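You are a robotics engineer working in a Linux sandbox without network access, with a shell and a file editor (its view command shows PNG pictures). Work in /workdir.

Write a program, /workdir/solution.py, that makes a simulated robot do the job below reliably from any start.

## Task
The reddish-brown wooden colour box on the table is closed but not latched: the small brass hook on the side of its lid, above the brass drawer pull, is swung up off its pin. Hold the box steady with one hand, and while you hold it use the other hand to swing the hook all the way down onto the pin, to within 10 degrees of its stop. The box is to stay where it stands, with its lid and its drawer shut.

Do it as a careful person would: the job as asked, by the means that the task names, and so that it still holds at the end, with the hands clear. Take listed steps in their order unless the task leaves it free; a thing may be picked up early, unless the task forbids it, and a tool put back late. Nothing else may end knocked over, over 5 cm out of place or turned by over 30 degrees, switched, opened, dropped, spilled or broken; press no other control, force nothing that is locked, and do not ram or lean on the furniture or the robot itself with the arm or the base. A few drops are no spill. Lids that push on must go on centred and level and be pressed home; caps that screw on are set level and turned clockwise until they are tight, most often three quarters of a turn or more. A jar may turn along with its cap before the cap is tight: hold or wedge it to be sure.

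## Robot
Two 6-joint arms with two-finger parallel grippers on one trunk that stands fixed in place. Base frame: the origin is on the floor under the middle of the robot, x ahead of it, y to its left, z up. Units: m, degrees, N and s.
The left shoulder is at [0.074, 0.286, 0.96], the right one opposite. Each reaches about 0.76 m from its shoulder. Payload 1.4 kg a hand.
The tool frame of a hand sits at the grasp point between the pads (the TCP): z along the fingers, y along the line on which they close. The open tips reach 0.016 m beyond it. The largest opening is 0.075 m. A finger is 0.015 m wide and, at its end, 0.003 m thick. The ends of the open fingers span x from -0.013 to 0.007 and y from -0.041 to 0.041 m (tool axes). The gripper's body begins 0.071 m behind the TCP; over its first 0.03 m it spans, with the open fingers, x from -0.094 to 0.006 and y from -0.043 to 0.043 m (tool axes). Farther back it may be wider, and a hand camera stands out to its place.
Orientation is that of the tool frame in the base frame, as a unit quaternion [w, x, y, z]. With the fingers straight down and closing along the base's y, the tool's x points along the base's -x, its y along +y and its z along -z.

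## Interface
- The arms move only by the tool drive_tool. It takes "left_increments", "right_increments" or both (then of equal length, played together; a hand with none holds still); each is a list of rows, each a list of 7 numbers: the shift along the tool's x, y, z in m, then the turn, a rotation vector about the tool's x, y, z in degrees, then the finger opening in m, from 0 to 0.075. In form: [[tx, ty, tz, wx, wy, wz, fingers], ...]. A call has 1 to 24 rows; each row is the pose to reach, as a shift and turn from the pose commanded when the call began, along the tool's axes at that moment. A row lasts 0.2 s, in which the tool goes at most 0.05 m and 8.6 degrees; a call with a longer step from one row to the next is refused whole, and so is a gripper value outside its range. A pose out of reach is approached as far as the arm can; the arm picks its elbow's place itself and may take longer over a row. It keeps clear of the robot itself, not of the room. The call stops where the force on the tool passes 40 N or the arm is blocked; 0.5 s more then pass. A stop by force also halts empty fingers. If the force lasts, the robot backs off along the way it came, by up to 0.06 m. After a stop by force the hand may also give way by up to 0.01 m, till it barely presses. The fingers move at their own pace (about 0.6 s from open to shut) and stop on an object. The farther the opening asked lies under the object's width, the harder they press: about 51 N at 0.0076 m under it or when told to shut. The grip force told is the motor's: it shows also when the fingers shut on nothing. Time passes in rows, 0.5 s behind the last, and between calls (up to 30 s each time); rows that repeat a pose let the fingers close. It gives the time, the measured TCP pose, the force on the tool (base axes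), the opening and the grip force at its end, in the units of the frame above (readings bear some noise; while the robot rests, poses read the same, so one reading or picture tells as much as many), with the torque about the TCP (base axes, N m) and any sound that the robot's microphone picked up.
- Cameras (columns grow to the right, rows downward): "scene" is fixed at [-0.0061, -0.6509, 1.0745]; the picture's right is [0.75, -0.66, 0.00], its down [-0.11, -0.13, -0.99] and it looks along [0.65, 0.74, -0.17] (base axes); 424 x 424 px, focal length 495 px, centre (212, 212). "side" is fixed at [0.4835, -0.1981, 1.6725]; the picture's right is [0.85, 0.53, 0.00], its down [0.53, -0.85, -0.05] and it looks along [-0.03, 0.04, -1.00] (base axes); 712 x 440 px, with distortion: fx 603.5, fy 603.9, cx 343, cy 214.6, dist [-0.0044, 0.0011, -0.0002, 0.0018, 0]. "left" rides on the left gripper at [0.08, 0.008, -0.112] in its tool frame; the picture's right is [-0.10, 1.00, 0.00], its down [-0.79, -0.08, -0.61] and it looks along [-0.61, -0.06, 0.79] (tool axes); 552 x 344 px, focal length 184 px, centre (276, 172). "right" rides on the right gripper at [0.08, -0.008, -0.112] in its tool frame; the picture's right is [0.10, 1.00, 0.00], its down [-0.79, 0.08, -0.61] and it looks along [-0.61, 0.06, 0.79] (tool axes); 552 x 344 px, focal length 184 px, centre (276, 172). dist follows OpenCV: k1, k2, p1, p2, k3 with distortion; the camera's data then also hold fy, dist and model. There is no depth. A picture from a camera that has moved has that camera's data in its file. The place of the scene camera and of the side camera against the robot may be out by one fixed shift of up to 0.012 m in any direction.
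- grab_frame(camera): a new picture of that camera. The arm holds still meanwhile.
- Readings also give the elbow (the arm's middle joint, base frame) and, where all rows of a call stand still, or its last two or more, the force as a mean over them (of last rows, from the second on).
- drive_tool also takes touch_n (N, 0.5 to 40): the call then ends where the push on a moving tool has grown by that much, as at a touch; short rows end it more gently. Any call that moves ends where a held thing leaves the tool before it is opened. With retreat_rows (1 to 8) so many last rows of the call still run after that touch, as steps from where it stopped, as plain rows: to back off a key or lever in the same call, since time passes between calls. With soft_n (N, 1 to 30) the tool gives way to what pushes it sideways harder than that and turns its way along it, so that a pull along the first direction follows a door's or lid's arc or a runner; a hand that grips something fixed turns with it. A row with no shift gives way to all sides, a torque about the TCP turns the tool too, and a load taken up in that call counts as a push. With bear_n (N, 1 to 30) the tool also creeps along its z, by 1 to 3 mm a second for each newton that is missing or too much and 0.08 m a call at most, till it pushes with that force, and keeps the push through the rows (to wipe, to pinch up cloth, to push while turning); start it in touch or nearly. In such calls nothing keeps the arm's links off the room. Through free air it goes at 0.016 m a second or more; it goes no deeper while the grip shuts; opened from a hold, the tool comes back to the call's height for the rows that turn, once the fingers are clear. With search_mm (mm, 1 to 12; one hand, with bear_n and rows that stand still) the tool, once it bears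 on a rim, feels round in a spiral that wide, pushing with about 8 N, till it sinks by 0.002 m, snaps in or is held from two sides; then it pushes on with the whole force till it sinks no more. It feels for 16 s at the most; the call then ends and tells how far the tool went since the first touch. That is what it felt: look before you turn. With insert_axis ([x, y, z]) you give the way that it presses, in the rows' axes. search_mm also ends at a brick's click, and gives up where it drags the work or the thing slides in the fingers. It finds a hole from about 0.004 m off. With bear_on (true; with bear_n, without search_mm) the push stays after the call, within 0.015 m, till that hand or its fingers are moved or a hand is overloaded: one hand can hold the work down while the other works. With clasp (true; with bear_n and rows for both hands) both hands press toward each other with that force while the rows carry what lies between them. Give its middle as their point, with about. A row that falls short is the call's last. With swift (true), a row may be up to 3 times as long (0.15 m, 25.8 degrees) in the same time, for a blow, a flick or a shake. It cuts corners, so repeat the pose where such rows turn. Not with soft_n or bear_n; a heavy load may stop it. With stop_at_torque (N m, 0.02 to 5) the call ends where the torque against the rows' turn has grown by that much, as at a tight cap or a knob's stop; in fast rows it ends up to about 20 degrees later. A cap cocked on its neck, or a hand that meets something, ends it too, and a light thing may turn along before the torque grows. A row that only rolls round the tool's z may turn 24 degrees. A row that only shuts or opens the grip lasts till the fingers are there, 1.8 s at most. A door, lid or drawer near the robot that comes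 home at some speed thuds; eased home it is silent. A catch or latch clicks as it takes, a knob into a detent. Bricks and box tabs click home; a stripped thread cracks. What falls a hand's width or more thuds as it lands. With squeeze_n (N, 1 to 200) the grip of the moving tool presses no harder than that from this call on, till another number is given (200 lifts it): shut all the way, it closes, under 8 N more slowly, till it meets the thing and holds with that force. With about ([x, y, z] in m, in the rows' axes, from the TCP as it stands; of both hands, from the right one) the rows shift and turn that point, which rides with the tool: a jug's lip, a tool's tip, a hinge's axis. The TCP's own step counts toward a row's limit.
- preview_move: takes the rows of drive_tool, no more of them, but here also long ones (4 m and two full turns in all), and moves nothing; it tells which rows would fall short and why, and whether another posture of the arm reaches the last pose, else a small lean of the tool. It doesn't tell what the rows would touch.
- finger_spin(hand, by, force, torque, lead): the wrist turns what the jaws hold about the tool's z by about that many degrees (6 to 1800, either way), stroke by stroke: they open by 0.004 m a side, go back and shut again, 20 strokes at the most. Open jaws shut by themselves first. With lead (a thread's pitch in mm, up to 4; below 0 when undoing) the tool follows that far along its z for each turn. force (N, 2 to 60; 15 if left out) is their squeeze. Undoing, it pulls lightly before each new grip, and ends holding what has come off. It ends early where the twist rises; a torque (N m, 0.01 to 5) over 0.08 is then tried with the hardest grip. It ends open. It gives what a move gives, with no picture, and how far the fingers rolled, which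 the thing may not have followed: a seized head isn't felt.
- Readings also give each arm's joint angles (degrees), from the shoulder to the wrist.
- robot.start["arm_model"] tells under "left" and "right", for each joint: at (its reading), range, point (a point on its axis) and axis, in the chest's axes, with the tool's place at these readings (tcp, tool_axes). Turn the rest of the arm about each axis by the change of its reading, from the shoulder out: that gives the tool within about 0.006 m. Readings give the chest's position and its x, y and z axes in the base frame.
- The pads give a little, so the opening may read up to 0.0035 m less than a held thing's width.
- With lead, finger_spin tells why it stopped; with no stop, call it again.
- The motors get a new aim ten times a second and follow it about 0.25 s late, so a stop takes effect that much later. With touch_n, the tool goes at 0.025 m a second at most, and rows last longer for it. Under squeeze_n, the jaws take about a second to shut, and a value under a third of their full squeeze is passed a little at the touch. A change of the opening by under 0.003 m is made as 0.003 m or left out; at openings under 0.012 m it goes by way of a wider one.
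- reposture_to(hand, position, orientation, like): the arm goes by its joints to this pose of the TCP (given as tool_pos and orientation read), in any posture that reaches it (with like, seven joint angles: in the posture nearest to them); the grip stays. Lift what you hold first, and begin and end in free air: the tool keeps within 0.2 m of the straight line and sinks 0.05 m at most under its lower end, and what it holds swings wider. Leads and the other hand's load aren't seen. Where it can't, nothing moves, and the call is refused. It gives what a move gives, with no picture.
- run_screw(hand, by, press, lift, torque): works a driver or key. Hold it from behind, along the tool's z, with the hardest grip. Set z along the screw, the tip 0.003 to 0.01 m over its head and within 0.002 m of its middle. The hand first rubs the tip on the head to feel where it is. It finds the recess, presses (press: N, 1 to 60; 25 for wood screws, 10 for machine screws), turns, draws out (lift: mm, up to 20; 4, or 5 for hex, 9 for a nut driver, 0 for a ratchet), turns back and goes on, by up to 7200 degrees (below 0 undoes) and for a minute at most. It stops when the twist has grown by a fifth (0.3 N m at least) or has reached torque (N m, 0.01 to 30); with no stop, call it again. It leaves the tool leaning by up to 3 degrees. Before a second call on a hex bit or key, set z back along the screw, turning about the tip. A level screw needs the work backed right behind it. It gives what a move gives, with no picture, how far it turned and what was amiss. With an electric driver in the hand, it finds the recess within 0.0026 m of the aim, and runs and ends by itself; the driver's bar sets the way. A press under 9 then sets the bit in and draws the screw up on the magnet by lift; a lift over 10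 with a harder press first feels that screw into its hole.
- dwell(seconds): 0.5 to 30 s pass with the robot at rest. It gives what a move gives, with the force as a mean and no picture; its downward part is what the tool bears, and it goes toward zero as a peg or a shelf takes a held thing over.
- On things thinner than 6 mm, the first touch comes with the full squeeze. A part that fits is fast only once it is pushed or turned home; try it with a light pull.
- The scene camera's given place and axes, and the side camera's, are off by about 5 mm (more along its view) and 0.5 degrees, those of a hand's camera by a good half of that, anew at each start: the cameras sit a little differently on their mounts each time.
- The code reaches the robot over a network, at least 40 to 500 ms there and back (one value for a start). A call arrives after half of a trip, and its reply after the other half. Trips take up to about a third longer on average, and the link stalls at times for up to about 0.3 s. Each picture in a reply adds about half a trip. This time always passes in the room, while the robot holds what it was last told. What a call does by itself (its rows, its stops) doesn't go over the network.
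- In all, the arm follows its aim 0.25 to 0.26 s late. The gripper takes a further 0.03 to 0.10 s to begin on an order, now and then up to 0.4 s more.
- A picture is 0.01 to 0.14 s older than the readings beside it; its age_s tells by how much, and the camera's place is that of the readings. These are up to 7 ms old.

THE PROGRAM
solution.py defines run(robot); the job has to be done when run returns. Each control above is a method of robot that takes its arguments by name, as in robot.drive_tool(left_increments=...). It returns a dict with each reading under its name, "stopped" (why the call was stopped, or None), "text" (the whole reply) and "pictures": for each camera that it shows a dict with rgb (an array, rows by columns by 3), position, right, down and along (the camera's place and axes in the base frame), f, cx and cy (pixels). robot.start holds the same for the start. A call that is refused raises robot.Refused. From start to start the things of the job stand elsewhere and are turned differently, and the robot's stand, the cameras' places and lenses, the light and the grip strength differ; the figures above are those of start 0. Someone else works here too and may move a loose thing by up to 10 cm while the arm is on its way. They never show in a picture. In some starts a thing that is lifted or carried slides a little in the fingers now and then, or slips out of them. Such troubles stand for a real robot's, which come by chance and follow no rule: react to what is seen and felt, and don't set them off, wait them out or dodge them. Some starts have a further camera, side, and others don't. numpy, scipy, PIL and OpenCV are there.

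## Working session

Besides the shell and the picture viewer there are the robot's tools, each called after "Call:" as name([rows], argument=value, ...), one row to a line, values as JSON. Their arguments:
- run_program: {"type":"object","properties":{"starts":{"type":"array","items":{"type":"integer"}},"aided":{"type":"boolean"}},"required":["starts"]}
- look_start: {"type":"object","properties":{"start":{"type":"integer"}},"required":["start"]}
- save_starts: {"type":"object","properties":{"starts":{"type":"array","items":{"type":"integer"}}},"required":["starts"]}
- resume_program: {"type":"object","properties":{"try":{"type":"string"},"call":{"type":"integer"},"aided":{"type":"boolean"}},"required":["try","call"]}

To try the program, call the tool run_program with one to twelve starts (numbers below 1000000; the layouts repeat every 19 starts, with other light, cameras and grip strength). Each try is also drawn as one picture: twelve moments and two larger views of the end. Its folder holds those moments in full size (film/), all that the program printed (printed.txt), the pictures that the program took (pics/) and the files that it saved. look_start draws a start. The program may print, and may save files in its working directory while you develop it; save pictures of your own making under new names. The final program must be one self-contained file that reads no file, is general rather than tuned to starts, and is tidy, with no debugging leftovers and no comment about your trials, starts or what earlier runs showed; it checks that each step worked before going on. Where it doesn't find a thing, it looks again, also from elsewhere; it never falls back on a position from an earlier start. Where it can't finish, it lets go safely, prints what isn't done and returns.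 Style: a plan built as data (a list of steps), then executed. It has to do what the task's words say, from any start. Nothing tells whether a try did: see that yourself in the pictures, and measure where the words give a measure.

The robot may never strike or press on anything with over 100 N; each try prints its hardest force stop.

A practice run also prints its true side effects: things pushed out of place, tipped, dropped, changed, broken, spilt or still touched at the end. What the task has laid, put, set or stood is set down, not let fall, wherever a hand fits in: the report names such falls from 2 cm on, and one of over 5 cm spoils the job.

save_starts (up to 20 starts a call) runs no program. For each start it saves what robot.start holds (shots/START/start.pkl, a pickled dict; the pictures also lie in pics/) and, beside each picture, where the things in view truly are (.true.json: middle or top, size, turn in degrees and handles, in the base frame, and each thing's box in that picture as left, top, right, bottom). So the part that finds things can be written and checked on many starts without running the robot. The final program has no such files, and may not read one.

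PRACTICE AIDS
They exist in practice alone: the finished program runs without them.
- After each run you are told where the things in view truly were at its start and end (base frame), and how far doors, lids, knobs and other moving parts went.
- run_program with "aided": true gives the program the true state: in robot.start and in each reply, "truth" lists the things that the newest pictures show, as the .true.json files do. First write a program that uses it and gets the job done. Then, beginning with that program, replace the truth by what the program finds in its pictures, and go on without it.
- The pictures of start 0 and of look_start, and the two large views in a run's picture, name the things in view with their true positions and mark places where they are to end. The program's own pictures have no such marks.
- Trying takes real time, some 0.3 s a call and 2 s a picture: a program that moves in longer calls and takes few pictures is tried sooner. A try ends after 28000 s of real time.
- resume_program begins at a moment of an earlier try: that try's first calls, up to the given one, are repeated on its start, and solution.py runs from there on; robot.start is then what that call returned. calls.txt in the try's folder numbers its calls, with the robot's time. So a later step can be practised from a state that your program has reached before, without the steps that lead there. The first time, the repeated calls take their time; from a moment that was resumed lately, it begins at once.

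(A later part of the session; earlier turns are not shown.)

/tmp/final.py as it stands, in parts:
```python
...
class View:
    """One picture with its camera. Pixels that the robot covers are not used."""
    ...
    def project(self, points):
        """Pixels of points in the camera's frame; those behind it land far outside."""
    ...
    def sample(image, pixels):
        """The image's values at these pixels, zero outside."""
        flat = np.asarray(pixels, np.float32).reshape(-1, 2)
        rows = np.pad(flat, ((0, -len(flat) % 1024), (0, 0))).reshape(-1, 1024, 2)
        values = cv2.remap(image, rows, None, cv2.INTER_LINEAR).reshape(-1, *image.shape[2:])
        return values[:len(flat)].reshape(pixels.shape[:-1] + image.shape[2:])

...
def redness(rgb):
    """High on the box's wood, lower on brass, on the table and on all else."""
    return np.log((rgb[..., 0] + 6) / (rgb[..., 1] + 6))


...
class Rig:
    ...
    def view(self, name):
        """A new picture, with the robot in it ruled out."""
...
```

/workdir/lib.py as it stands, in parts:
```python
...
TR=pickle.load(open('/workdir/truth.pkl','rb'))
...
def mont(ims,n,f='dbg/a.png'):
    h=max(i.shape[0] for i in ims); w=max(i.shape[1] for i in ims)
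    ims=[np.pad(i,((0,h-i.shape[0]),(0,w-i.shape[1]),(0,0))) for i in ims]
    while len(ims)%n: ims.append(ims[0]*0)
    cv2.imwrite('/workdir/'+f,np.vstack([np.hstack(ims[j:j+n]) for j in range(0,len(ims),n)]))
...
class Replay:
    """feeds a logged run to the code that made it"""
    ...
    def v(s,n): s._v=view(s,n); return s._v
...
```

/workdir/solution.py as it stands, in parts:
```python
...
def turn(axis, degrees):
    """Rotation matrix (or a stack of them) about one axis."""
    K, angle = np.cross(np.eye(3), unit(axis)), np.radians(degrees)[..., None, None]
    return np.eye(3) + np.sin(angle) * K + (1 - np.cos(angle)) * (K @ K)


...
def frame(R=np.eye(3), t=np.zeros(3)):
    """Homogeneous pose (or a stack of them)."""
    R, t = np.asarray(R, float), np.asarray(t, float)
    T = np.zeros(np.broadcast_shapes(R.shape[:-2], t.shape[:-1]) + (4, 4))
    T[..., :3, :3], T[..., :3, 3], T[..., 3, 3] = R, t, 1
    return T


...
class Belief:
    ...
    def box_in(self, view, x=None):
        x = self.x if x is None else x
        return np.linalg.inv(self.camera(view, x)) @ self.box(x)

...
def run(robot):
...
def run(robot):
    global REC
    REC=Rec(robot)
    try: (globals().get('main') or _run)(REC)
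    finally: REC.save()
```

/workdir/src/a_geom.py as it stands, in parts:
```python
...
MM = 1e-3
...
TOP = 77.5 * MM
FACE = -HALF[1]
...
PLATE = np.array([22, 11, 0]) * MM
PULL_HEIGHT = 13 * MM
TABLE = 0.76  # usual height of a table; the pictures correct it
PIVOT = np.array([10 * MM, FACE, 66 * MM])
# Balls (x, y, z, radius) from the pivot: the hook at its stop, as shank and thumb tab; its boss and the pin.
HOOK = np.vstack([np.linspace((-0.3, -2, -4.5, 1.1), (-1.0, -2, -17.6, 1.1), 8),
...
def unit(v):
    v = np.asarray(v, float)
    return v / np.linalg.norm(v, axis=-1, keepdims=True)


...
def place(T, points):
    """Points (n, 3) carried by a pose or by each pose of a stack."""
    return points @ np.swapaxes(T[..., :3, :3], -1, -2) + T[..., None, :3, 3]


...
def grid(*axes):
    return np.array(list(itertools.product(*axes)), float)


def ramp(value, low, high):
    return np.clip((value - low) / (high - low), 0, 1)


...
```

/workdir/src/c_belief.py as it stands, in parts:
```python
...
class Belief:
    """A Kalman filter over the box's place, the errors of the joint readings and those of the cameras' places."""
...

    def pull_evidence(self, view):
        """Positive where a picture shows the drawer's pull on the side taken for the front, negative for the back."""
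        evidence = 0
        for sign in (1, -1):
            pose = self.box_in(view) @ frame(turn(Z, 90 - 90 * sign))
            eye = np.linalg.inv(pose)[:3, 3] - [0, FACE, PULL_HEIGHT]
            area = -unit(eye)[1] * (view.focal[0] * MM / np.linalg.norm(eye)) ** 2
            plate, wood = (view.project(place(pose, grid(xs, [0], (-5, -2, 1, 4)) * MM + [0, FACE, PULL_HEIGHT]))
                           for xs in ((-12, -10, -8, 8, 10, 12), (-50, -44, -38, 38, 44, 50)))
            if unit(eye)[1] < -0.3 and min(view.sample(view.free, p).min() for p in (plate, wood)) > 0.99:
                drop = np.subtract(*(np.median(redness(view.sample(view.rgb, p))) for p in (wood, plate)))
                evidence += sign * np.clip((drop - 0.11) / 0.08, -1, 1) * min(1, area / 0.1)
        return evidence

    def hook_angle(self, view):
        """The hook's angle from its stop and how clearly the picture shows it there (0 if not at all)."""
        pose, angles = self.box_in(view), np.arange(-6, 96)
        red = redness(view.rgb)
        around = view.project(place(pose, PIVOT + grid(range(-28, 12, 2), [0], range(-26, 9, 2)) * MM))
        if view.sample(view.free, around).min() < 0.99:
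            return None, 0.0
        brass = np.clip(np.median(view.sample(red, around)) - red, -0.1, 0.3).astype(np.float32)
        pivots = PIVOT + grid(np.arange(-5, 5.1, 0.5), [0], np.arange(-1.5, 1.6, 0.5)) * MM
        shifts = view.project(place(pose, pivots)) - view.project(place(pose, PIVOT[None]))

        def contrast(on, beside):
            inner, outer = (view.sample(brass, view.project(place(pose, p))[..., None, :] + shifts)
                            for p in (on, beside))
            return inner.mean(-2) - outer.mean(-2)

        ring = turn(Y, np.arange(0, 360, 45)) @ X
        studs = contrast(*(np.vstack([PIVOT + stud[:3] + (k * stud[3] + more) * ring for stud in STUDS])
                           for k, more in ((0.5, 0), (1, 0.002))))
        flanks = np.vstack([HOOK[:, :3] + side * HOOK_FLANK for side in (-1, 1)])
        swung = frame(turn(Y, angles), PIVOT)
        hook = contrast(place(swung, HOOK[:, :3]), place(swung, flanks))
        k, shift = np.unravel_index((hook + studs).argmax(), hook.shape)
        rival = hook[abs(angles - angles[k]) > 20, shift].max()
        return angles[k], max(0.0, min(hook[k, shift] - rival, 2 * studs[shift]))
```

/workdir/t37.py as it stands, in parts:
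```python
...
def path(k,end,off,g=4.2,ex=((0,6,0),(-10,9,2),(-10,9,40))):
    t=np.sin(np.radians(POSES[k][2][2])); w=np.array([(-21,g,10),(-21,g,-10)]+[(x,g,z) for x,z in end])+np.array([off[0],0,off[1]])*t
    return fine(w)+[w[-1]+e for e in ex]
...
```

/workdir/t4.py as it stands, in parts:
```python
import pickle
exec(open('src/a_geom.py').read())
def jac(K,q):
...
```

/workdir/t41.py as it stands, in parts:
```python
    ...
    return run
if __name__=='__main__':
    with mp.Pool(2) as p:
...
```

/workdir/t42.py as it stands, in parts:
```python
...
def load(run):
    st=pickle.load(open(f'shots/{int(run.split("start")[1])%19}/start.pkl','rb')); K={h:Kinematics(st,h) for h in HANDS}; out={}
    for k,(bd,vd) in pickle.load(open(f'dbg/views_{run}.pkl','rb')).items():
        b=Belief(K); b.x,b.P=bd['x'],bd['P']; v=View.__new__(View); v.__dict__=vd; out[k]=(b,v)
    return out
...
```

```bash
cd /workdir && cat src/f_job.py src/g_plan.py src/y_dev.py lib.py t19.py mk.sh
```

```text
# ---------------------------------------------------------------- the job
LATCHED = 4  # degrees from the stop that count as home
PRESS = 8  # N on the lid
RELEASE = np.array([(0, -6, 0), (-10, -3, 2)]) * MM  # off the hook: out first, so as not to drag it back
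CATCHES = -11  # mm above the pivot; lower down the fingertip has passed the seams
SECOND_TRIES = [(0, 0, 0), (2, -1, 0), (2, -0.5, -2), (3.5, -1.5, 2)]  # shifts of its way, stroke by stroke (mm)


class Job:
    def __init__(self, robot):
        self.rig = Rig(robot)
        self.stroke = self.hold = self.stand = self.angle = None
        self.strokes_made, self.way_out = 0, {}

    def go_to_one_of(self, hand, choices):
        for q in choices:
            if self.rig.route(hand, q, self.rig.opening[hand]) is not None:
                return self.rig.travel(hand, q)
        raise Setback(f"the {hand} hand has no place to look from")

    def go_home(self, hand):
        rig = self.rig
        self.back_off(hand)
        if abs(rig.read_joints(hand) - rig.home[hand]).max() > 4 or rig.opening[hand] != OPEN:
            rig.travel(hand, rig.home[hand] + rig.belief.offset(hand), OPEN)

    def back_off(self, hand):
        """Takes a hand that is at the box out and up, by the shifts and to the height noted when it went there."""
        rig = self.rig
        if hand in self.way_out:
            shifts, height = self.way_out.pop(hand)
            pose, rig.trim[hand] = rig.tool(hand), np.zeros(3)
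            for shift in shifts:
                pose = shifted(pose, shift)
                rig.step(hand, pose)
            rig.step(hand, shifted(pose, (height - pose[2, 3]) * Z))

    def settle(self, hand, pose, tolerance, tries=5):
        """Steps toward a pose, looking after each step, till the tool is within the tolerance (mm along each axis)."""
        for _ in range(tries):
            self.rig.step(hand, pose)
            seen = self.rig.look(hand)
            if np.all(abs(self.rig.tool(hand)[:3, 3] - pose[:3, 3]) < np.multiply(tolerance, MM)):
                return hand in seen
        return False

    def watch(self, *hands):
        """Looks with the fixed cameras and with these hands; the box has to show where it is taken to be."""
        if not self.rig.look(*self.rig.fixed_cameras, *hands):
            raise Setback("the box is not seen where it was")

    def survey(self, hand, squareness=0.5):
        """Sends a hand to look at the whole box, more or less squarely at its front or back. Gives the pictures."""
        self.go_to_one_of(hand, find_views(self.rig, hand, TOP / 2 * Z, (0.27, 0.34), (-180, 180), (25, 50),
                                           lambda eyes: 2 * np.minimum(abs(unit(eyes)[:, 1]), squareness)))
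        views = self.rig.look(*self.rig.fixed_cameras, hand)
        self.go_home(hand)
        return views

    def hands(self):
        """The working hand, then the holding one."""
        return (self.stroke.hand, other(self.stroke.hand)) if self.stroke else HANDS

    # ---- the steps of the plan
    def find_box(self):
        """Starts afresh: searches the pictures for the box, and if need be sends each hand to look over the table."""
        rig = self.rig
        self.let_go()
        rig.belief, rig.front_known = Belief(rig.kinematics), False
        for hand, y in ((None, 0), ("right", -0.2), ("left", 0.2), ("right", 0.05), ("left", -0.05)):
            if hand:
                rig.belief.put_box(0.62, y, 0)  # a stand-in that marks the patch of table to look at
                self.go_to_one_of(hand, find_views(rig, hand, np.zeros(3), (0.42, 0.5), (140, 220), (35, 55),
                                                   lambda eyes: eyes[:, 2]))
            sighting = rig.search([rig.view(name) for name in rig.fixed_cameras + list(HANDS)])
            if sighting:
                rig.belief = sighting.belief
            if hand:
                self.go_home(hand)
            if sighting:
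                return
        raise Setback("the box was not found")

    def find_front(self):
        """Each hand looks at the box, which also shows how far its readings are off; the pull marks the front."""
        rig, evidence = self.rig, 0
        self.let_go()
        for count, (squareness, hand) in enumerate(itertools.product((0.5, 0.9, 0.7), HANDS)):
            evidence += sum(rig.belief.pull_evidence(view) for view in self.survey(hand, squareness).values())
            if count and abs(evidence) > 0.9:
                if evidence < 0:
                    rig.belief.turn_box_round()
                rig.front_known = True
                return
        raise Setback("the front of the box could not be told from its back")

    def choose_poses(self):
        self.let_go()
        pairs = []
        for stroke in find_strokes(self.rig)[:10]:
            hold = find_hold(self.rig, stroke)
            pairs += [(stroke, hold)] if hold else []
            if hold and hold.score > 22:
                break
        if not pairs:
            raise Setback("the hook is out of reach")
        self.stroke, self.hold = max(pairs, key=lambda pair: pair[0].score + pair[1].score)

    def hold_box(self):
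        rig, (_, hand, pose) = self.rig, self.hold
        above = shifted(pose, 0.05 * Z)
        rig.travel(hand, rig.solve(hand, above)[0], SHUT)
        self.watch(hand)
        self.way_out[hand] = [], above[2, 3]
        for height in (0.02, 0.004):
            self.settle(hand, shifted(pose, height * Z), (6, 6, 3), tries=3)
        for height in (0, -0.002):
            rig.step(hand, shifted(pose, height * Z))
        rig.press_down(hand, PRESS)
        self.watch(hand)
        self.check_hold()
        self.stand = rig.belief.box()

    def check_hold(self):
        rig, hand = self.rig, self.hold.hand
        tip = place(rig.tool(hand), TIP[None])[0]
        if np.any(abs(tip - TOP * Z) > np.r_[HALF - 0.005, 0.02]) or rig.support(hand) < 3:
            raise Setback("the hand does not bear on the lid")

    def read_hook(self):
        """Looks at the hook from close by, and from elsewhere if it doesn't show clearly."""
        rig, hand, tried = self.rig, self.stroke.hand, [np.ones(3)]

        def liking(eyes):
            apart = np.linalg.norm(eyes[:, None] - tried, axis=-1).min(1)
            off = eyes - PIVOT
            return 2 * np.minimum(-0.14 * off[:, 1] / np.sum(off * off, 1), 0.9) + 2 * np.minimum(apart / 0.06, 1)

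        for _ in range(4):
            self.go_to_one_of(hand, find_views(rig, hand, PIVOT - 0.012 * Z, (0.12, 0.22), (-160, -20), (8, 50),
                                               liking))
            view = rig.look(hand).get(hand)
            self.angle, clearness = rig.belief.hook_angle(view) if view else (None, 0)
            if clearness > 0.08:
                return
            tried.append(place(rig.tool(hand), CAMERA_PLACE[None])[0])
        self.angle = None
        raise Setback("the hook could not be made out")

    def swing_hook(self):
        """The fingertip goes just off the box's face and takes the hook along by its tab.

        Where it catches on an edge or a seam, it lifts and goes on a little farther out."""
        rig, (_, hand, opening, rest) = self.rig, self.stroke
        pose = partial(stroke_pose, rest)
        self.check_hold()
        rig.travel(hand, rig.solve(hand, pose(HOVER))[0], opening)
        rig.look(hand)
        self.way_out[hand] = RELEASE, pose(HOVER)[2, 3]
        if not self.settle(hand, pose(EDGE), (3, 1.5, 4), tries=5):
            raise Setback("the fingertip is not seen above the hook")
        way = WAY + SECOND_TRIES[self.strokes_made % len(SECOND_TRIES)]
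        self.strokes_made += 1
        k = 0
        while k < len(way):
            self.settle(hand, pose(way[k]), (2, 1.5, 3.5), tries=2)
            _, off, height = stroke_spot(rest, rig.tool(hand))
            if height > max(way[k, 2] + 5.5, CATCHES) and off < way[k, 1] + 1:
                way[:, 1] += 1.2
                if way[k, 1] > 7:
                    raise Setback("the fingertip keeps catching on the box")
                rig.trim[hand], k = np.zeros(3), max(0, np.sum(way[:, 2] > height + 1) - 1)
            else:
                k += 1
        self.back_off(hand)

    def check_hook(self):
        self.read_hook()
        if self.angle > LATCHED:
            raise Setback(f"the hook stands {self.angle} degrees from its stop")

    def let_go(self):
        for hand in self.hands():
            self.go_home(hand)

    def check_box(self):
        """With its lid and its drawer shut the box has the outline that the pictures are matched with."""
        rig = self.rig
        try:
            seen = rig.look(*rig.fixed_cameras, *HANDS) or any(self.survey(hand) for hand in HANDS)
        except BoxMoved:
            seen = True
        change = difference(self.stand, rig.belief.box())
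        if not seen or np.linalg.norm(change[:3]) > 0.04 or abs(np.degrees(change[5])) > 20:
            raise Setback("the box is not seen where it stood")


# ---------------------------------------------------------------- the plan
# After a setback the work goes on from the step's first fallback, after a second one from the next, and so on.
Step = namedtuple("Step", "name action fallbacks")
PLAN = [
    Step("find the box", Job.find_box, ["find the box"]),
    Step("find its front", Job.find_front, ["find its front", "find the box"] * 3),
    Step("choose poses", Job.choose_poses, ["choose poses", "find the box"]),
    Step("hold the box", Job.hold_box, ["find the box"] * 4),
    Step("find the hook", Job.read_hook, ["find the box"] * 2),
    Step("swing the hook down", Job.swing_hook, ["choose poses", "find the box"] * 2),
    Step("check the hook", Job.check_hook, ["swing the hook down"] * 2 + ["find the box", "swing the hook down"] * 2),
    Step("let go", Job.let_go, ["let go"] * 2),
    Step("check the box", Job.check_box, []),
]


def run(robot):
    job, names, index = Job(robot), [step.name for step in PLAN], 0
    fallbacks = [iter(step.fallbacks) for step in PLAN]
    while index < len(PLAN):
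        try:
            PLAN[index].action(job)
            index += 1
        except (Setback, robot.Refused) as setback:
            print(f"{names[index]}: {setback}")
            fallback = next(fallbacks[index], None)
            if fallback is None:
                return give_up(job, names[index:])
            index = names.index(fallback)
    print(f"Done: the hook is seen {max(job.angle, 0)} degrees from its stop.")


def give_up(job, undone):
    for hand in job.hands():
        try:
            job.go_home(hand)
        except (Setback, job.rig.robot.Refused) as setback:
            print(f"The {hand} hand stays where it is: {setback}")
    print("Not done:", ", ".join(undone))


import pickle,time
class Rec:
    """records every call"""
    def __init__(s,robot):
        s._r=robot; s.start=robot.start; s.Refused=robot.Refused; s.log=[('start',{},robot.start)]; s.truth={}; s.notes=[]; s.hooks=[]
        s.note_truth(robot.start)
    def note_truth(s,r):
        for t in r.get('truth',[]) or []: s.truth[t['name']]=t
    def __getattr__(s,n):
        def f(**kw):
            r=getattr(s._r,n)(**kw); s.log.append((n,kw,r)); s.note_truth(r); return r
        return f
    def say(s,*a): s.notes.append('[%d] '%(len(s.log)-1)+' '.join(map(str,a)))
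    def save(s):
        pickle.dump(s.log,open('log.pkl','wb')); pickle.dump(s.hooks,open('hooks.pkl','wb')); open('notes.txt','w').write('\n'.join(s.notes)+'\n')
np.set_printoptions(precision=1,suppress=True,linewidth=200)
def _wrap(cls,name):
    def deco(g):
        f=getattr(cls,name); setattr(cls,name,lambda self,*a,**k:g(f,self,*a,**k))
    return deco
def _tip(T): return place(T,np.array([[0,0,0.016]]))[0]*1e3
@_wrap(Rig,'step')
def _(f,s,hand,pose,*a,**k):
    q0=s.read_joints(hand); r=f(s,hand,pose,*a,**k); s._target=pose
    s.robot.say('step',hand,'to',_tip(pose),'err',_tip(s.tool(hand))-_tip(pose),'dq',s.read_joints(hand)-q0,'lag',s.kinematics[hand].inverse(s.aim[hand])[0]-s.read_joints(hand),'F',s.reading[hand+'_force']); return r
@_wrap(Rig,'support')
def _(f,s,hand):
    r=f(s,hand); s.robot.say('support',hand,r,'tip',_tip(s.tool(hand)),'lag',s.kinematics[hand].inverse(s.aim[hand])[0]-s.read_joints(hand),s.reading[hand+'_mean force']); return r
@_wrap(Rig,'travel')
def _(f,s,hand,goal,*a,**k):
    s._target=np.linalg.inv(s.belief.box())@s.kinematics[hand].forward(goal)[0]; s.robot.say('travel',hand,goal.round()); return f(s,hand,goal,*a,**k)
@_wrap(Rig,'try_place')
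def _(f,s,views,rough=None):
    r=f(s,views,rough); s._seen=' '.join('%s %d/%d'%(v.name,a,b) for v,a,b in zip(views,r.hits,r.pieces))
    if rough is not None: s.robot.say('   try',np.round(rough,2)*[100,100,1],s._seen)
    return r
@_wrap(Rig,'look')
def _(f,s,*c):
    h=c[-1]; t=time.process_time(); r=f(s,*c); hk=s.robot.truth.get('brass hook',{}).get('now')
    s.robot.say('  look',s._seen,'err',_tip(s.tool(h))-_tip(s._target) if h in HANDS and hasattr(s,'_target') else '','hook',hk,'%.1fs'%(time.process_time()-t)); return r
@_wrap(Belief,'hook_angle')
def _(f,s,v):
    r=f(s,v); REC.say('  hook_angle',r[0],round(float(r[1]),2)); REC.hooks.append((len(REC.log)-1,v.name,s.box_in(v),v.free.astype(np.uint8),r)); return r
@_wrap(Belief,'pull_evidence')
def _(f,s,v):
    r=f(s,v); REC.say('  pull',v.name,round(float(r),2)); return r
def angles(R):
    z=R[:,2]; lean=np.degrees(np.arcsin(z[1])); tilt=np.degrees(np.arctan2(z[0],-z[2])); M=(turn(-Y,tilt)@turn(X,lean)@np.array([[0,1,0],[1,0,0],[0,0,-1]])).T@R
    return np.round([np.degrees(np.arctan2(M[1,0],M[0,0])),lean,tilt])
@_wrap(Job,'choose_poses')
def _(f,s):
    f(s); REC.say('CHOSE box',s.rig.belief.x[:4]*[1e3,1e3,1e3,1],s.stroke.hand,'open' if s.stroke.opening>0 else 'shut','%.0f+%.0f'%(s.stroke.score,s.hold.score),angles(s.stroke.rest[:3,:3]),'hold',_tip(s.hold.pose),'slant',round(np.degrees(np.arccos(-s.hold.pose[2,2]))),'off',s.rig.belief.offset('left'),s.rig.belief.offset('right'))
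def _named(st):
    def f(job):
        REC.say('STEP',st.name)
        try: getattr(Job,st.action.__name__)(job)
        except Setback as e: REC.say('SETBACK',e,job.rig.reading['stopped']); raise
    return st._replace(action=f)
PLAN=[_named(st) for st in PLAN]
_run=globals().get('run')
def run(robot):
    global REC
    REC=Rec(robot)
    try: (globals().get('main') or _run)(REC)
    finally: REC.save()
import pickle,glob,sys,os
exec(''.join(open(f).read() for f in sorted(glob.glob('/workdir/src/[a-w]_*.py'))))
np.set_printoptions(precision=2,suppress=True,linewidth=200)
TR=pickle.load(open('/workdir/truth.pkl','rb'))
def tbox(i):
    x,y,z,yaw=TR[i%19]; return frame(turn(Z,yaw),[x,y,z])
def tpose(r,h):
    w,x,y,z=r[h+'_orientation']; return frame(Rotation.from_quat([x,y,z,w]).as_matrix(),r[h+'_tool_pos'])
def shots(run):
    L=pickle.load(open(f'/workdir/runs/{run}/log.pkl','rb')); last=L[0][2]; out=[]
    for n,kw,r in L:
        if n=='grab_frame': out.append((kw['camera'],r['pictures'][kw['camera']],last))
        elif 'left_tool_pos' in r: last=r
    return L[0][2],out
def draw(view,box,sc=2,front=True,dbg=True):
    im=cv2.resize((view.rgb*(0.6+0.4*view.free[...,None])).astype(np.uint8)[:,:,::-1],None,fx=sc,fy=sc,interpolation=cv2.INTER_CUBIC)
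    S=lambda p:tuple(int(round(v*16)) for v in ((p+.5)*sc-.5))
    if False:
        for c,n,f,l,e,t,k in zip(*DEBUG):
            col=(0,255,0) if t>.4 and abs(e)<1 else (0,0,255) if t>.4 else (255,100,0)
            cv2.circle(im,S(c),24,col,-1,cv2.LINE_AA,4)
    else:
        for p,q,o,k in box_lines(np.linalg.inv(box)[:3,3],front):
            for x in view.project(place(box,np.linspace(p,q,30))):
                if abs(x).max()<2000: cv2.circle(im,S(x),14,(0,255,0),-1,cv2.LINE_AA,4)
    return im
def mont(ims,n,f='dbg/a.png'):
    h=max(i.shape[0] for i in ims); w=max(i.shape[1] for i in ims)
    ims=[np.pad(i,((0,h-i.shape[0]),(0,w-i.shape[1]),(0,0))) for i in ims]
    while len(ims)%n: ims.append(ims[0]*0)
    cv2.imwrite('/workdir/'+f,np.vstack([np.hstack(ims[j:j+n]) for j in range(0,len(ims),n)]))
def mkview(bel,name,p,r):
    v=View(name,p); K=bel.kinematics; q={h:K[h].inverse(tpose(r,h))[0] for h in HANDS}
    if name in HANDS:
        v.joints=q[name]; v.mount=np.linalg.inv(tpose(r,name))@v.pose; v.opening=r[name+'_gripper_width']
        if v.opening>0.07: bel.see_fingers(v)
        v.cover_own_hand(bel.tool_in(v))
    for h in HANDS:
        if h!=name: v.cover_balls(bel.camera(v,bel.x),K[h].balls(q[h]+bel.offset(h),r[h+'_gripper_width']))
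    return v
class Done(Exception): pass
class Replay:
    """feeds a logged run to the code that made it"""
    class Refused(Exception): pass
    def __init__(s,run,stop=1e9):
        s.L=pickle.load(open(f'/workdir/runs/{run}/log.pkl','rb')); s.start=s.L[0][2]; s.i=0; s.stop=stop
    def __getattr__(s,n):
        def f(**kw):
            s.i+=1
            if s.i>s.stop or s.i>=len(s.L): raise Done
            assert s.L[s.i][0]==n,(s.i,n,s.L[s.i][0]); return s.L[s.i][2]
        return f
def replay(run,stop=1e9):
    """gives {call: (belief, view)} for each look, by the run's own solution.py"""
    g={}; exec(open(f'/workdir/runs/{run}/solution.py').read().replace("pop('side')","pop('side',0)"),g); R=Replay(run,stop); out={}
    look=g['Rig'].look; view=g['Rig'].view
    def v(s,n): s._v=view(s,n); return s._v
    def l(s,*c):
        r=look(s,*c); out[R.i]=(copy.deepcopy(s.belief),s._v,s.tool(c[-1]) if c[-1] in HANDS else None); return r
    g['Rig'].look=l; g['Rig'].view=v; g['Rec'].save=lambda s:None
    try: g['run'](R)
    except Done: pass
    return out,g
def overlay(bel,v,sc=3,crop=None):
    im=draw(v,bel.box_in(v),sc); S=lambda p:tuple(int(round(x*16)) for x in ((p+.5)*sc-.5))
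    op=v.opening if v.opening>0.01 else SHUT
    for p,q,o,k in finger_lines(op):
        for x in v.project(place(bel.tool_in(v),np.linspace(p,q,4))): cv2.circle(im,S(x),14,(255,255,0),-1,cv2.LINE_AA,4)
    for x in v.project(place(bel.box_in(v),PIVOT+STUDS[:,:3])): cv2.circle(im,S(x),20,(255,0,0),-1,cv2.LINE_AA,4)
    return im if crop is None else im[crop[1]*sc:crop[3]*sc,crop[0]*sc:crop[2]*sc]
from lib import *
L=pickle.load(open(f'runs/{sys.argv[1]}/log.pkl','rb'))
ims=[cv2.resize(list(L[int(i)][2]['pictures'].values())[0]['rgb'][:,:,::-1],None,fx=1.3,fy=1.3,interpolation=cv2.INTER_CUBIC) for i in sys.argv[2:]]
mont(ims,2)
#!/bin/bash
# mk.sh [experiment]: dev build
cd /workdir; cat src/[a-w]_*.py src/y_dev.py ${1:+src/x_$1.py} > solution.py
```

```bash
cd /workdir && cat > t46.py <<'EOF'
from lib import *
L=pickle.load(open(f'runs/025_start49/log.pkl','rb'))
for i in range(0,16): print(i,L[i][0],L[i][1] if L[i][0]=='grab_frame' else '')
sc=L[8][2]['pictures']['scene']['rgb'][:,:,::-1]
lf=L[9][2]['pictures']['left']['rgb'][:,:,::-1]
mont([cv2.resize(sc,None,fx=2,fy=2,interpolation=cv2.INTER_CUBIC),cv2.resize(lf,None,fx=2,fy=2,interpolation=cv2.INTER_CUBIC)],2)
print(TR[11])
EOF
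python3 t46.py
```

```text
0 start 
1 grab_frame {'camera': 'side'}
2 grab_frame {'camera': 'scene'}
3 grab_frame {'camera': 'left'}
4 grab_frame {'camera': 'right'}
5 reposture_to 
6 drive_tool 
7 grab_frame {'camera': 'side'}
8 grab_frame {'camera': 'scene'}
9 grab_frame {'camera': 'left'}
10 drive_tool 
11 reposture_to 
12 drive_tool 
13 grab_frame {'camera': 'side'}
14 grab_frame {'camera': 'scene'}
15 grab_frame {'camera': 'right'}
(np.float64(0.538), np.float64(-0.0863), 0.76, np.float64(79.8))
```

View /workdir/dbg/a.png

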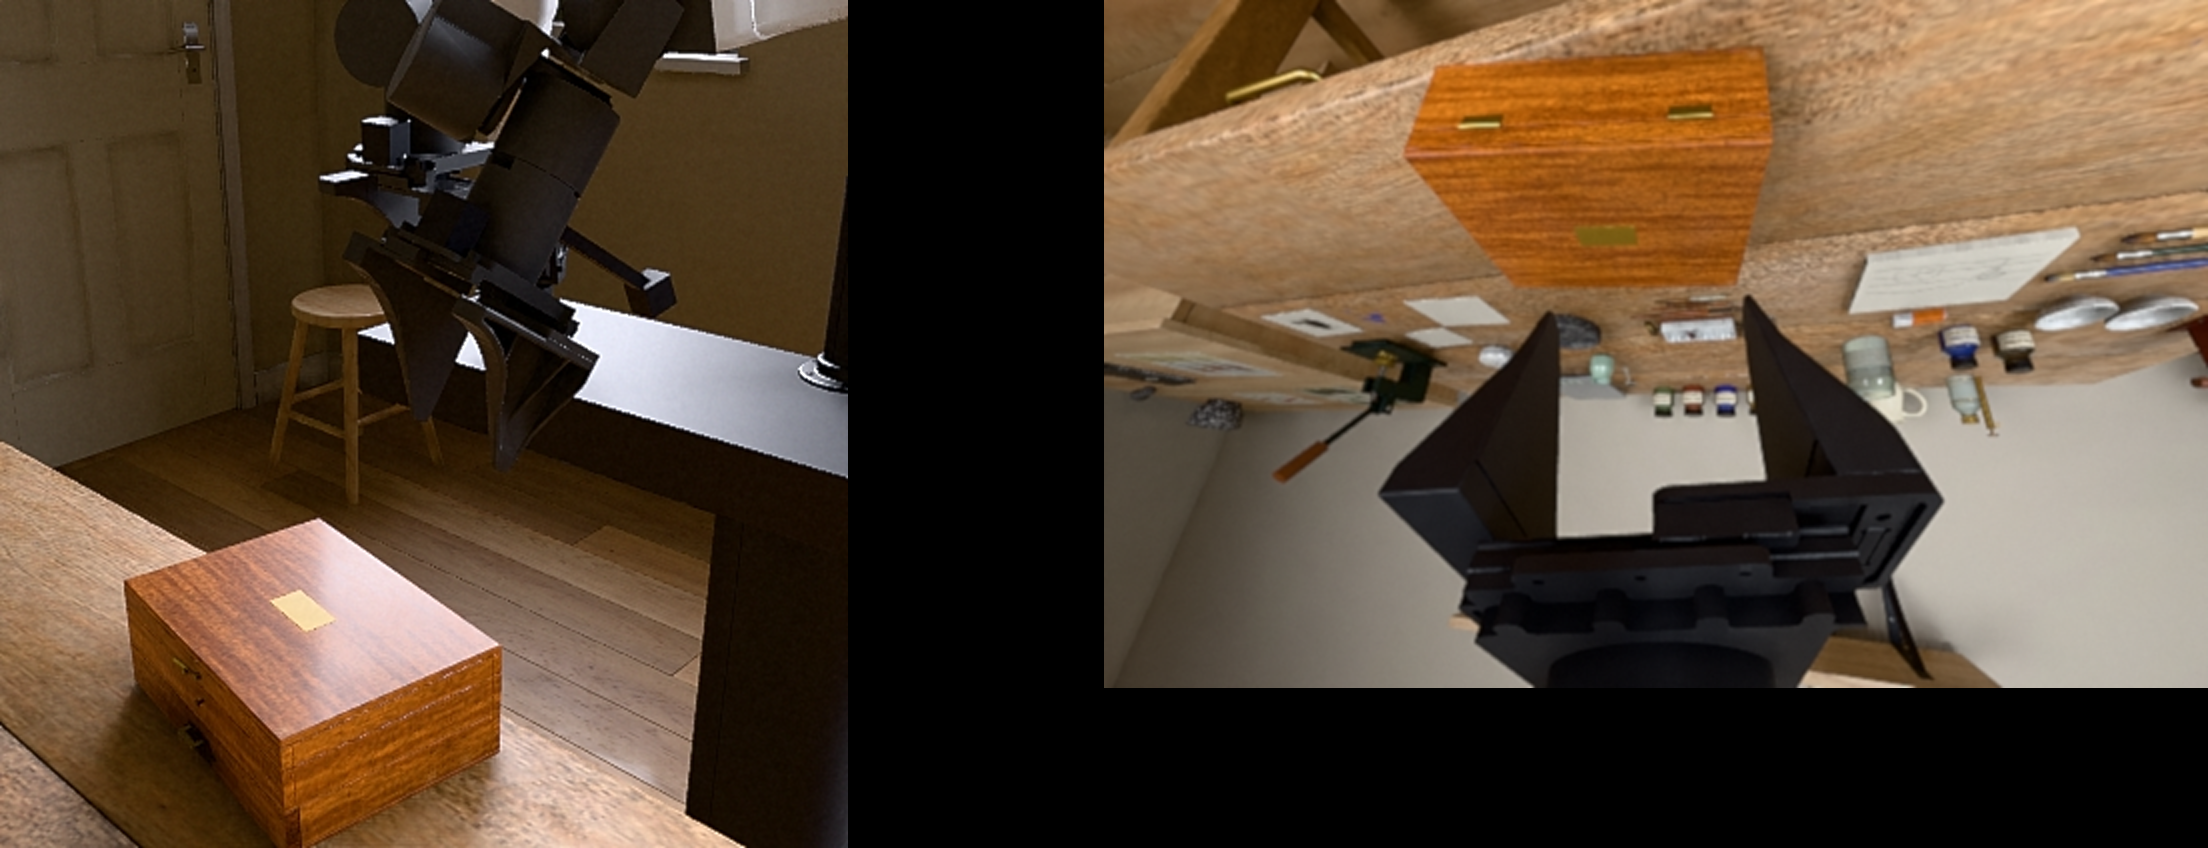

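```bash
cd /workdir && ls runs | awk -F_ '{print $1}' | uniq -c | tr '\n' ' '; ls runs/*/log.pkl | wc -l; cat > t47.py <<'EOF'
# collect rectified long faces from the surveys of logged runs
from lib import *
from multiprocessing import Pool
def one(run):
    try:
        g={}; exec(open(f'/workdir/runs/{run}/solution.py').read().replace("pop('side')","pop('side',0)"),g)
    except Exception as e: return []
    if 'Belief' not in g or not hasattr(g['Belief'],'pull_evidence'): return []
    R=Replay(run,26); out=[]; pe=g['Belief'].pull_evidence; st=int(run.split('start')[1].split('_')[0])
    def p(s,v):
        r=pe(s,v)
        flip=abs((s.x[3]-TR[st%19][3]+180)%360-180)>90
        out.append(dict(run=run,call=R.i,name=v.name,rgb=v.rgb.astype(np.uint8),free=v.free.astype(np.uint8),focal=v.focal,centre=v.centre,dist=v.dist,pose=s.box_in(v)@frame(turn(Z,180*flip)),old=r*(-1 if flip else 1)))
        return r
    g['Belief'].pull_evidence=p; g['Rec'].save=lambda s:None
    try: g['run'](R)
    except Done: pass
    except Exception as e: print(run,repr(e))
    return out
if __name__=='__main__':
    runs=sorted(os.path.basename(os.path.dirname(f)) for f in glob.glob('runs/*/log.pkl'))
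    runs=[r for r in runs if int(r[:3])>=12]
    print(len(runs))
    with Pool(2) as P: res=sum(P.map(one,runs),[])
    pickle.dump(res,open('faces.pkl','wb')); print(len(res))
EOF
time OMP_NUM_THREADS=1 OPENBLAS_NUM_THREADS=1 python3 t47.py 2>&1 | tail -20
```

```text
      1 002       1 003       1 004      12 005       2 006       2 007       2 008       3 009       4 010      12 011       6 012       2 013       1 014       1 015       1 016       6 017       5 018       8 019       6 020       6 021       4 022      10 023       1 024      12 025 96
choose poses: the hook is out of reach
hold the box: the box has been moved
find its front: the box has been moved
hold the box: the box has been moved
find its front: the box has been moved
hold the box: the box has been moved
hold the box: the box has been moved
choose poses: the hook is out of reach
choose poses: the hook is out of reach
hold the box: the box has been moved
hold the box: the box has been moved
hold the box: the box has been moved
find its front: the box has been moved
hold the box: the box has been moved
hold the box: the box has been moved
hold the box: the box has been moved
hold the box: the box has been moved
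hold the box: the box has been moved
hold the box: the box has been moved
294
real	7m3.703s
user	13m16.562s
sys	0m31.860s
```

```bash
cd /workdir && cat > t48.py <<'EOF'
from lib import *
F=pickle.load(open('faces.pkl','rb'))
def mk(d):
    v=View.__new__(View); v.name=d['name']; v.rgb=d['rgb'].astype(np.float32); v.free=d['free'].astype(np.float32); v.focal=d['focal']; v.centre=d['centre']; v.dist=d['dist']; return v
def face(d):
    v=mk(d)
    for sign in (1,-1):
        pose=d['pose']@frame(turn(Z,90-90*sign)); eye=np.linalg.inv(pose)[:3,3]-[0,FACE,0.04]
        if unit(eye)[1]<-0.3:
            xs,zs=np.meshgrid(np.arange(-110,111),np.arange(85,-6,-1)); P=np.stack([xs*MM,0*xs+FACE,zs*MM],-1)
            px=v.project(place(pose,P.reshape(-1,3))).reshape(*xs.shape,2)
            return sign,v.sample(v.rgb,px)*(0.5+0.5*v.sample(v.free,px))[...,None],-unit(eye)[1]*(v.focal[0]*MM/np.linalg.norm(eye))**2,eye
    return 0,None,0,None
if __name__=='__main__':
    print(sorted(set(d['run'][:3] for d in F)))
    ims={1:[],-1:[]}; seen=set()
    for d in F:
        s,im,a,eye=face(d); key=(d['run'].split('start')[1],d['name'])
        if s and key not in seen:
            seen.add(key); im=im.astype(np.uint8)[:,:,::-1].copy(); cv2.putText(im,'%s %s %.2f %.1f'%(key[0],d['name'],a,d['old']),(2,10),0,0.35,(255,255,255)); ims[s].append(im)
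    print(len(ims[1]),len(ims[-1]))
    mont(ims[1],9); mont(ims[-1],8,'dbg/b.png')
EOF
python3 t48.py
```

```text
['012', '017', '018', '019', '020', '021', '022', '024', '025']
66 26
```

View /workdir/dbg/a.png

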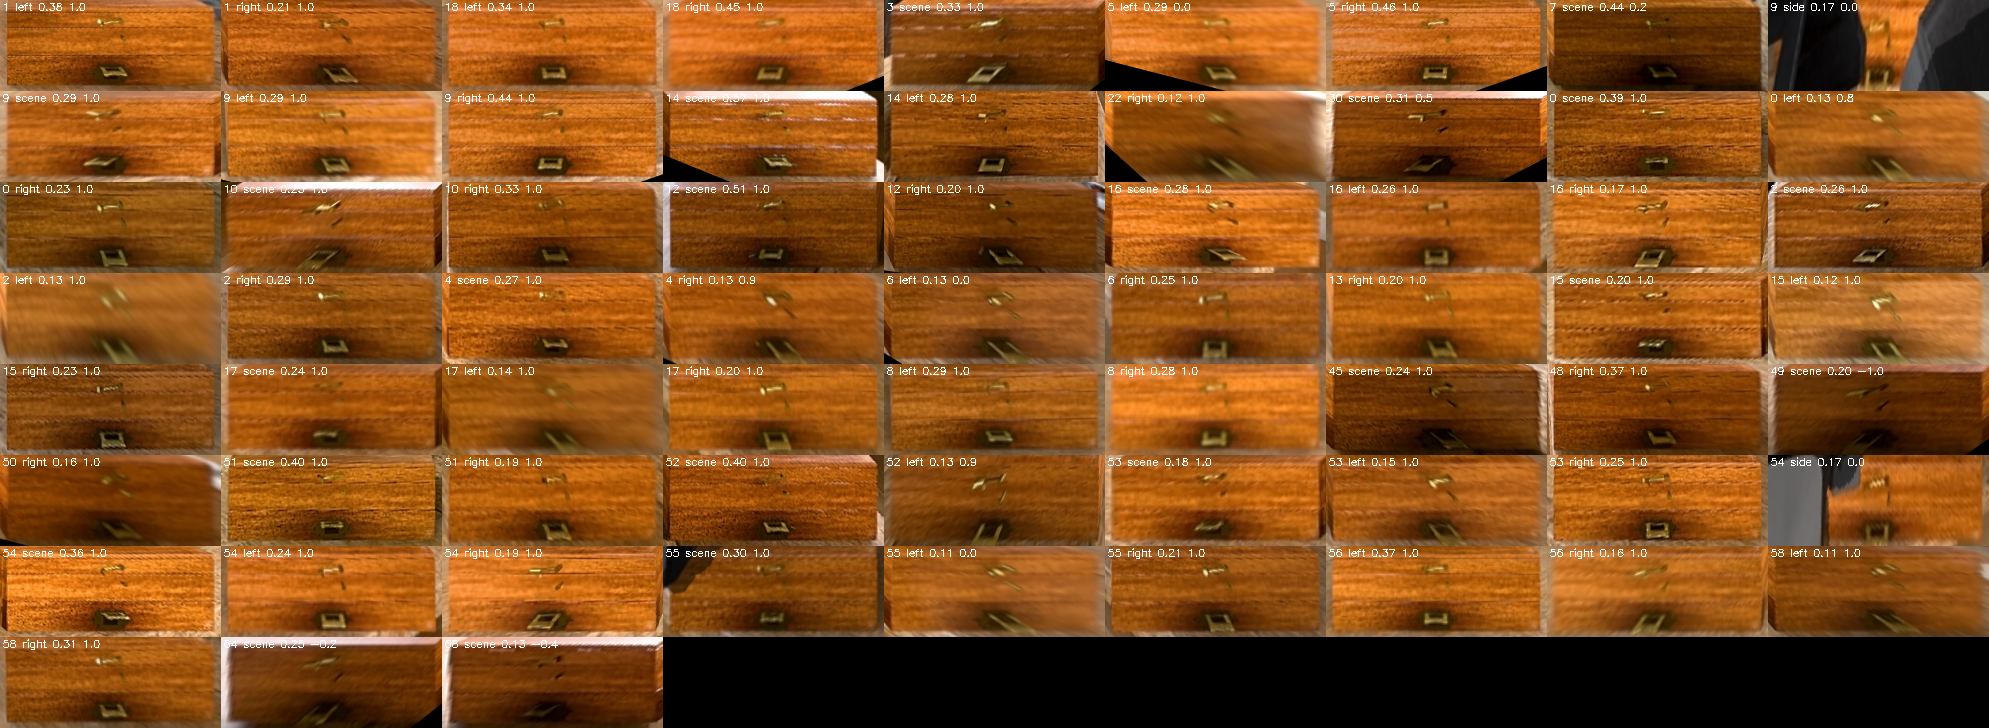

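View /workdir/dbg/b.png

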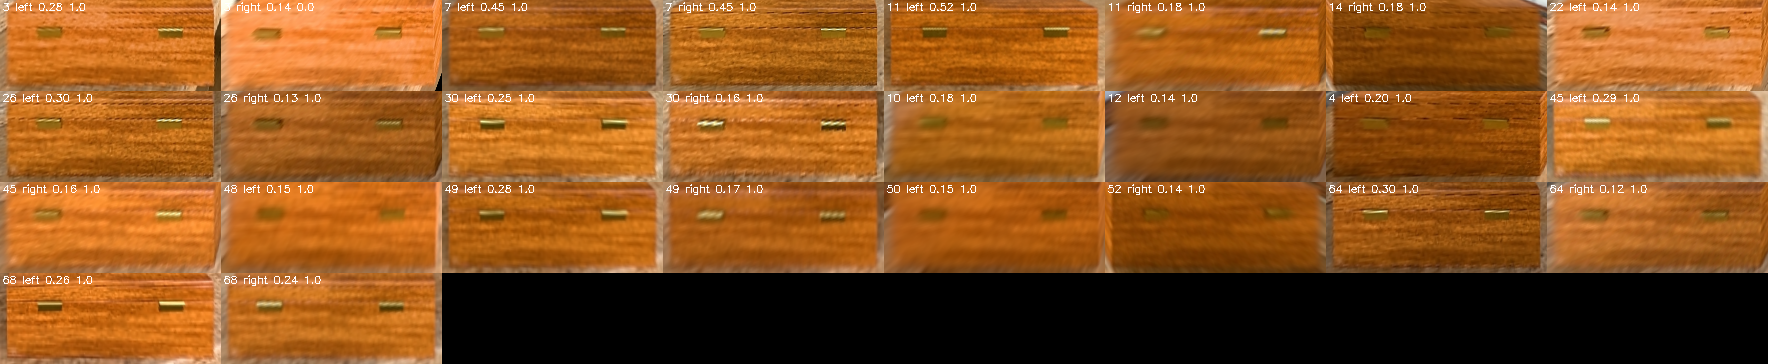

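```bash
cd /workdir && cat > t49.py <<'EOF'
from t48 import *
rows=[]
for d in F:
    v=mk(d)
    for sign in (1,-1):
        pose=d['pose']@frame(turn(Z,90-90*sign)); eye=np.linalg.inv(pose)[:3,3]-[0,FACE,0.03]
        if unit(eye)[1]>=-0.3: continue
        area=-unit(eye)[1]*(v.focal[0]*MM/np.linalg.norm(eye))**2
        def S(xs,zs):
            p=v.project(place(pose,grid(np.r_[xs,np.negative(xs)],[0],zs)*MM+[0,FACE,0]))
            return v.sample(v.rgb,p) if v.sample(v.free,p).min()>0.99 else None
        pl,wd=S((8,10,12),(8,11,14,17)),S((38,44,50),(8,11,14,17))
        hg,hw=S((54,58,62,66),(51,53,55)),S((30,36,42,78,84),(51,53,55))
        f=[np.nan]*4
        if pl is not None and wd is not None: f[0]=np.median(redness(wd))-np.median(redness(pl)); f[1]=np.log((np.median(wd[:,0])+6)/(np.median(pl[:,0])+6))
        if hg is not None and hw is not None: f[2]=np.median(redness(hw))-np.median(redness(hg)); f[3]=np.log((np.median(hw[:,0])+6)/(np.median(hg[:,0])+6))
        rows.append((sign,area,*f,d['run'],d['name']))
for s in (1,-1):
    A=np.array([r[1:6] for r in rows if r[0]==s]); print(s,len(A)); print(np.nanpercentile(A,[0,2,10,50,90,98,100],axis=0))
for r in sorted([r for r in rows if r[0]==1 and r[3]==r[3]],key=lambda r:r[3])[:8]: print(np.round(r[:6],2),r[6:])
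EOF
python3 t49.py
```

```text
1 135
[[ 0.1  -0.04  0.03 -0.02 -0.03]
 [ 0.11  0.01  0.11 -0.02 -0.03]
 [ 0.13  0.17  0.21 -0.01 -0.02]
 [ 0.26  0.3   0.63  0.    0.  ]
 [ 0.42  0.43  0.98  0.01  0.02]
 [ 0.56  0.46  1.05  0.02  0.03]
 [ 0.56  0.47  1.18  0.04  0.03]]
-1 43
[[ 0.11 -0.04 -0.01  0.14 -0.05]
 [ 0.11 -0.03  0.    0.16 -0.04]
 [ 0.12 -0.02  0.03  0.2   0.03]
 [ 0.18 -0.02  0.06  0.27  0.2 ]
 [ 0.41 -0.01  0.09  0.39  0.45]
 [ 0.49 -0.01  0.1   0.4   0.51]
 [ 0.53 -0.    0.11  0.41  0.51]]
[1.   0.35 0.44 0.03 0.   0.01] ('020_start18', 'left')
[1.   0.35 0.43 0.07 0.   0.02] ('021_start18', 'left')
[ 1.    0.23  0.45  0.11 -0.    0.01] ('019_start6', 'right')
[ 1.    0.28  0.42  0.11 -0.   -0.01] ('025_start58', 'right')
[ 1.    0.42  0.42  0.12 -0.    0.01] ('012_start5', 'right')
[ 1.    0.23  0.41  0.12 -0.   -0.03] ('025_start53', 'right')
[1.   0.42 0.42 0.13 0.   0.02] ('017_start5', 'right')
[1.   0.32 0.41 0.14 0.01 0.02] ('012_start18', 'left')
```

```bash
cd /workdir && python3 - <<'EOF'
import re
p='src/c_belief.py'; s=open(p).read()
a=s.index('    def pull_evidence'); b=s.index('    def hook_angle')
s=s[:a]+'''    def front_evidence(self, view):
        """Positive where a picture shows the pull or the hinges on the side they are taken to be on, else negative."""
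        evidence = 0
        for sign, (side, brass_xs, wood_xs, heights) in itertools.product((1, -1), FITTINGS):
            pose = self.box_in(view) @ frame(turn(Z, 90 - 90 * sign))
            eye = np.linalg.inv(pose)[:3, 3] - [0, FACE, TOP / 2]
            area = -unit(eye)[1] * (view.focal[0] * MM / np.linalg.norm(eye)) ** 2
            patches = [view.project(place(pose, grid(np.outer((-1, 1), xs).flat, [0], heights) * MM + FACE * Y))
                       for xs in (brass_xs, wood_xs)]
            if unit(eye)[1] < -0.3 and view.sample(view.free, np.vstack(patches)).min() > 0.99:
                colours = [view.sample(view.rgb, patch) for patch in patches]
                brass, wood = (np.median(redness(rgb) + 0.15 * np.log(rgb[:, 0] + 6)) for rgb in colours)
                evidence += sign * side * ramp(wood - brass, 0.05, 0.14) * min(1, area / 0.1)
        return evidence

'''+s[b:]
open(p,'w').write(s)
p='src/a_geom.py'; s=open(p).read()
s=s.replace('''PULL_HEIGHT = 13 * MM
''','''PULL_HEIGHT = 13 * MM
# The drawer's pull on the front (1) and the hinges on the back (-1): |x| on the brass, |x| on the wood, heights (mm).
FITTINGS = [(1, (8, 10, 12), (38, 44, 50), (8, 11, 14, 17)), (-1, (54, 58, 62, 66), (30, 36, 42, 78, 84), (51, 53, 55))]
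''')
open(p,'w').write(s)
p='src/f_job.py'; s=open(p).read()
s=s.replace('pull_evidence','front_evidence').replace('"""Each hand looks at the box, which also shows how far its readings are off; the pull marks the front."""','"""Each hand looks at the box, which also shows how far its readings are off; the fittings mark the front."""')
open(p,'w').write(s)
p='src/y_dev.py'; s=open(p).read()
s=s.replace('pull_evidence','front_evidence'); open(p,'w').write(s)
EOF
cat > t50.py <<'EOF'
from t48 import *
class B:
    def box_in(s,v): return s.p
b=B(); E=[]; per={}
for d in F:
    b.p=d['pose']; e=Belief.front_evidence(b,mk(d)); E.append((round(float(e),2),round(float(d['old']),2),d['run'],d['name'])); per.setdefault(d['run'],[]).append(e)
print([e for e in E if e[0]<0.9 and (e[1]!=0 or e[0]!=0)])
print(sorted((round(float(sum(v[:6])),1),k) for k,v in per.items())[:8])
EOF
python3 t50.py; awk 'length>120' src/[a-w]_*.py
```

```text
[(0.72, -1.0, '025_start49', 'scene')]
[(1.0, '012_start5'), (1.0, '017_start5'), (1.0, '020_start13'), (1.0, '021_start13'), (2.0, '012_start1'), (2.0, '012_start18'), (2.0, '017_start1'), (2.0, '017_start11')]
```

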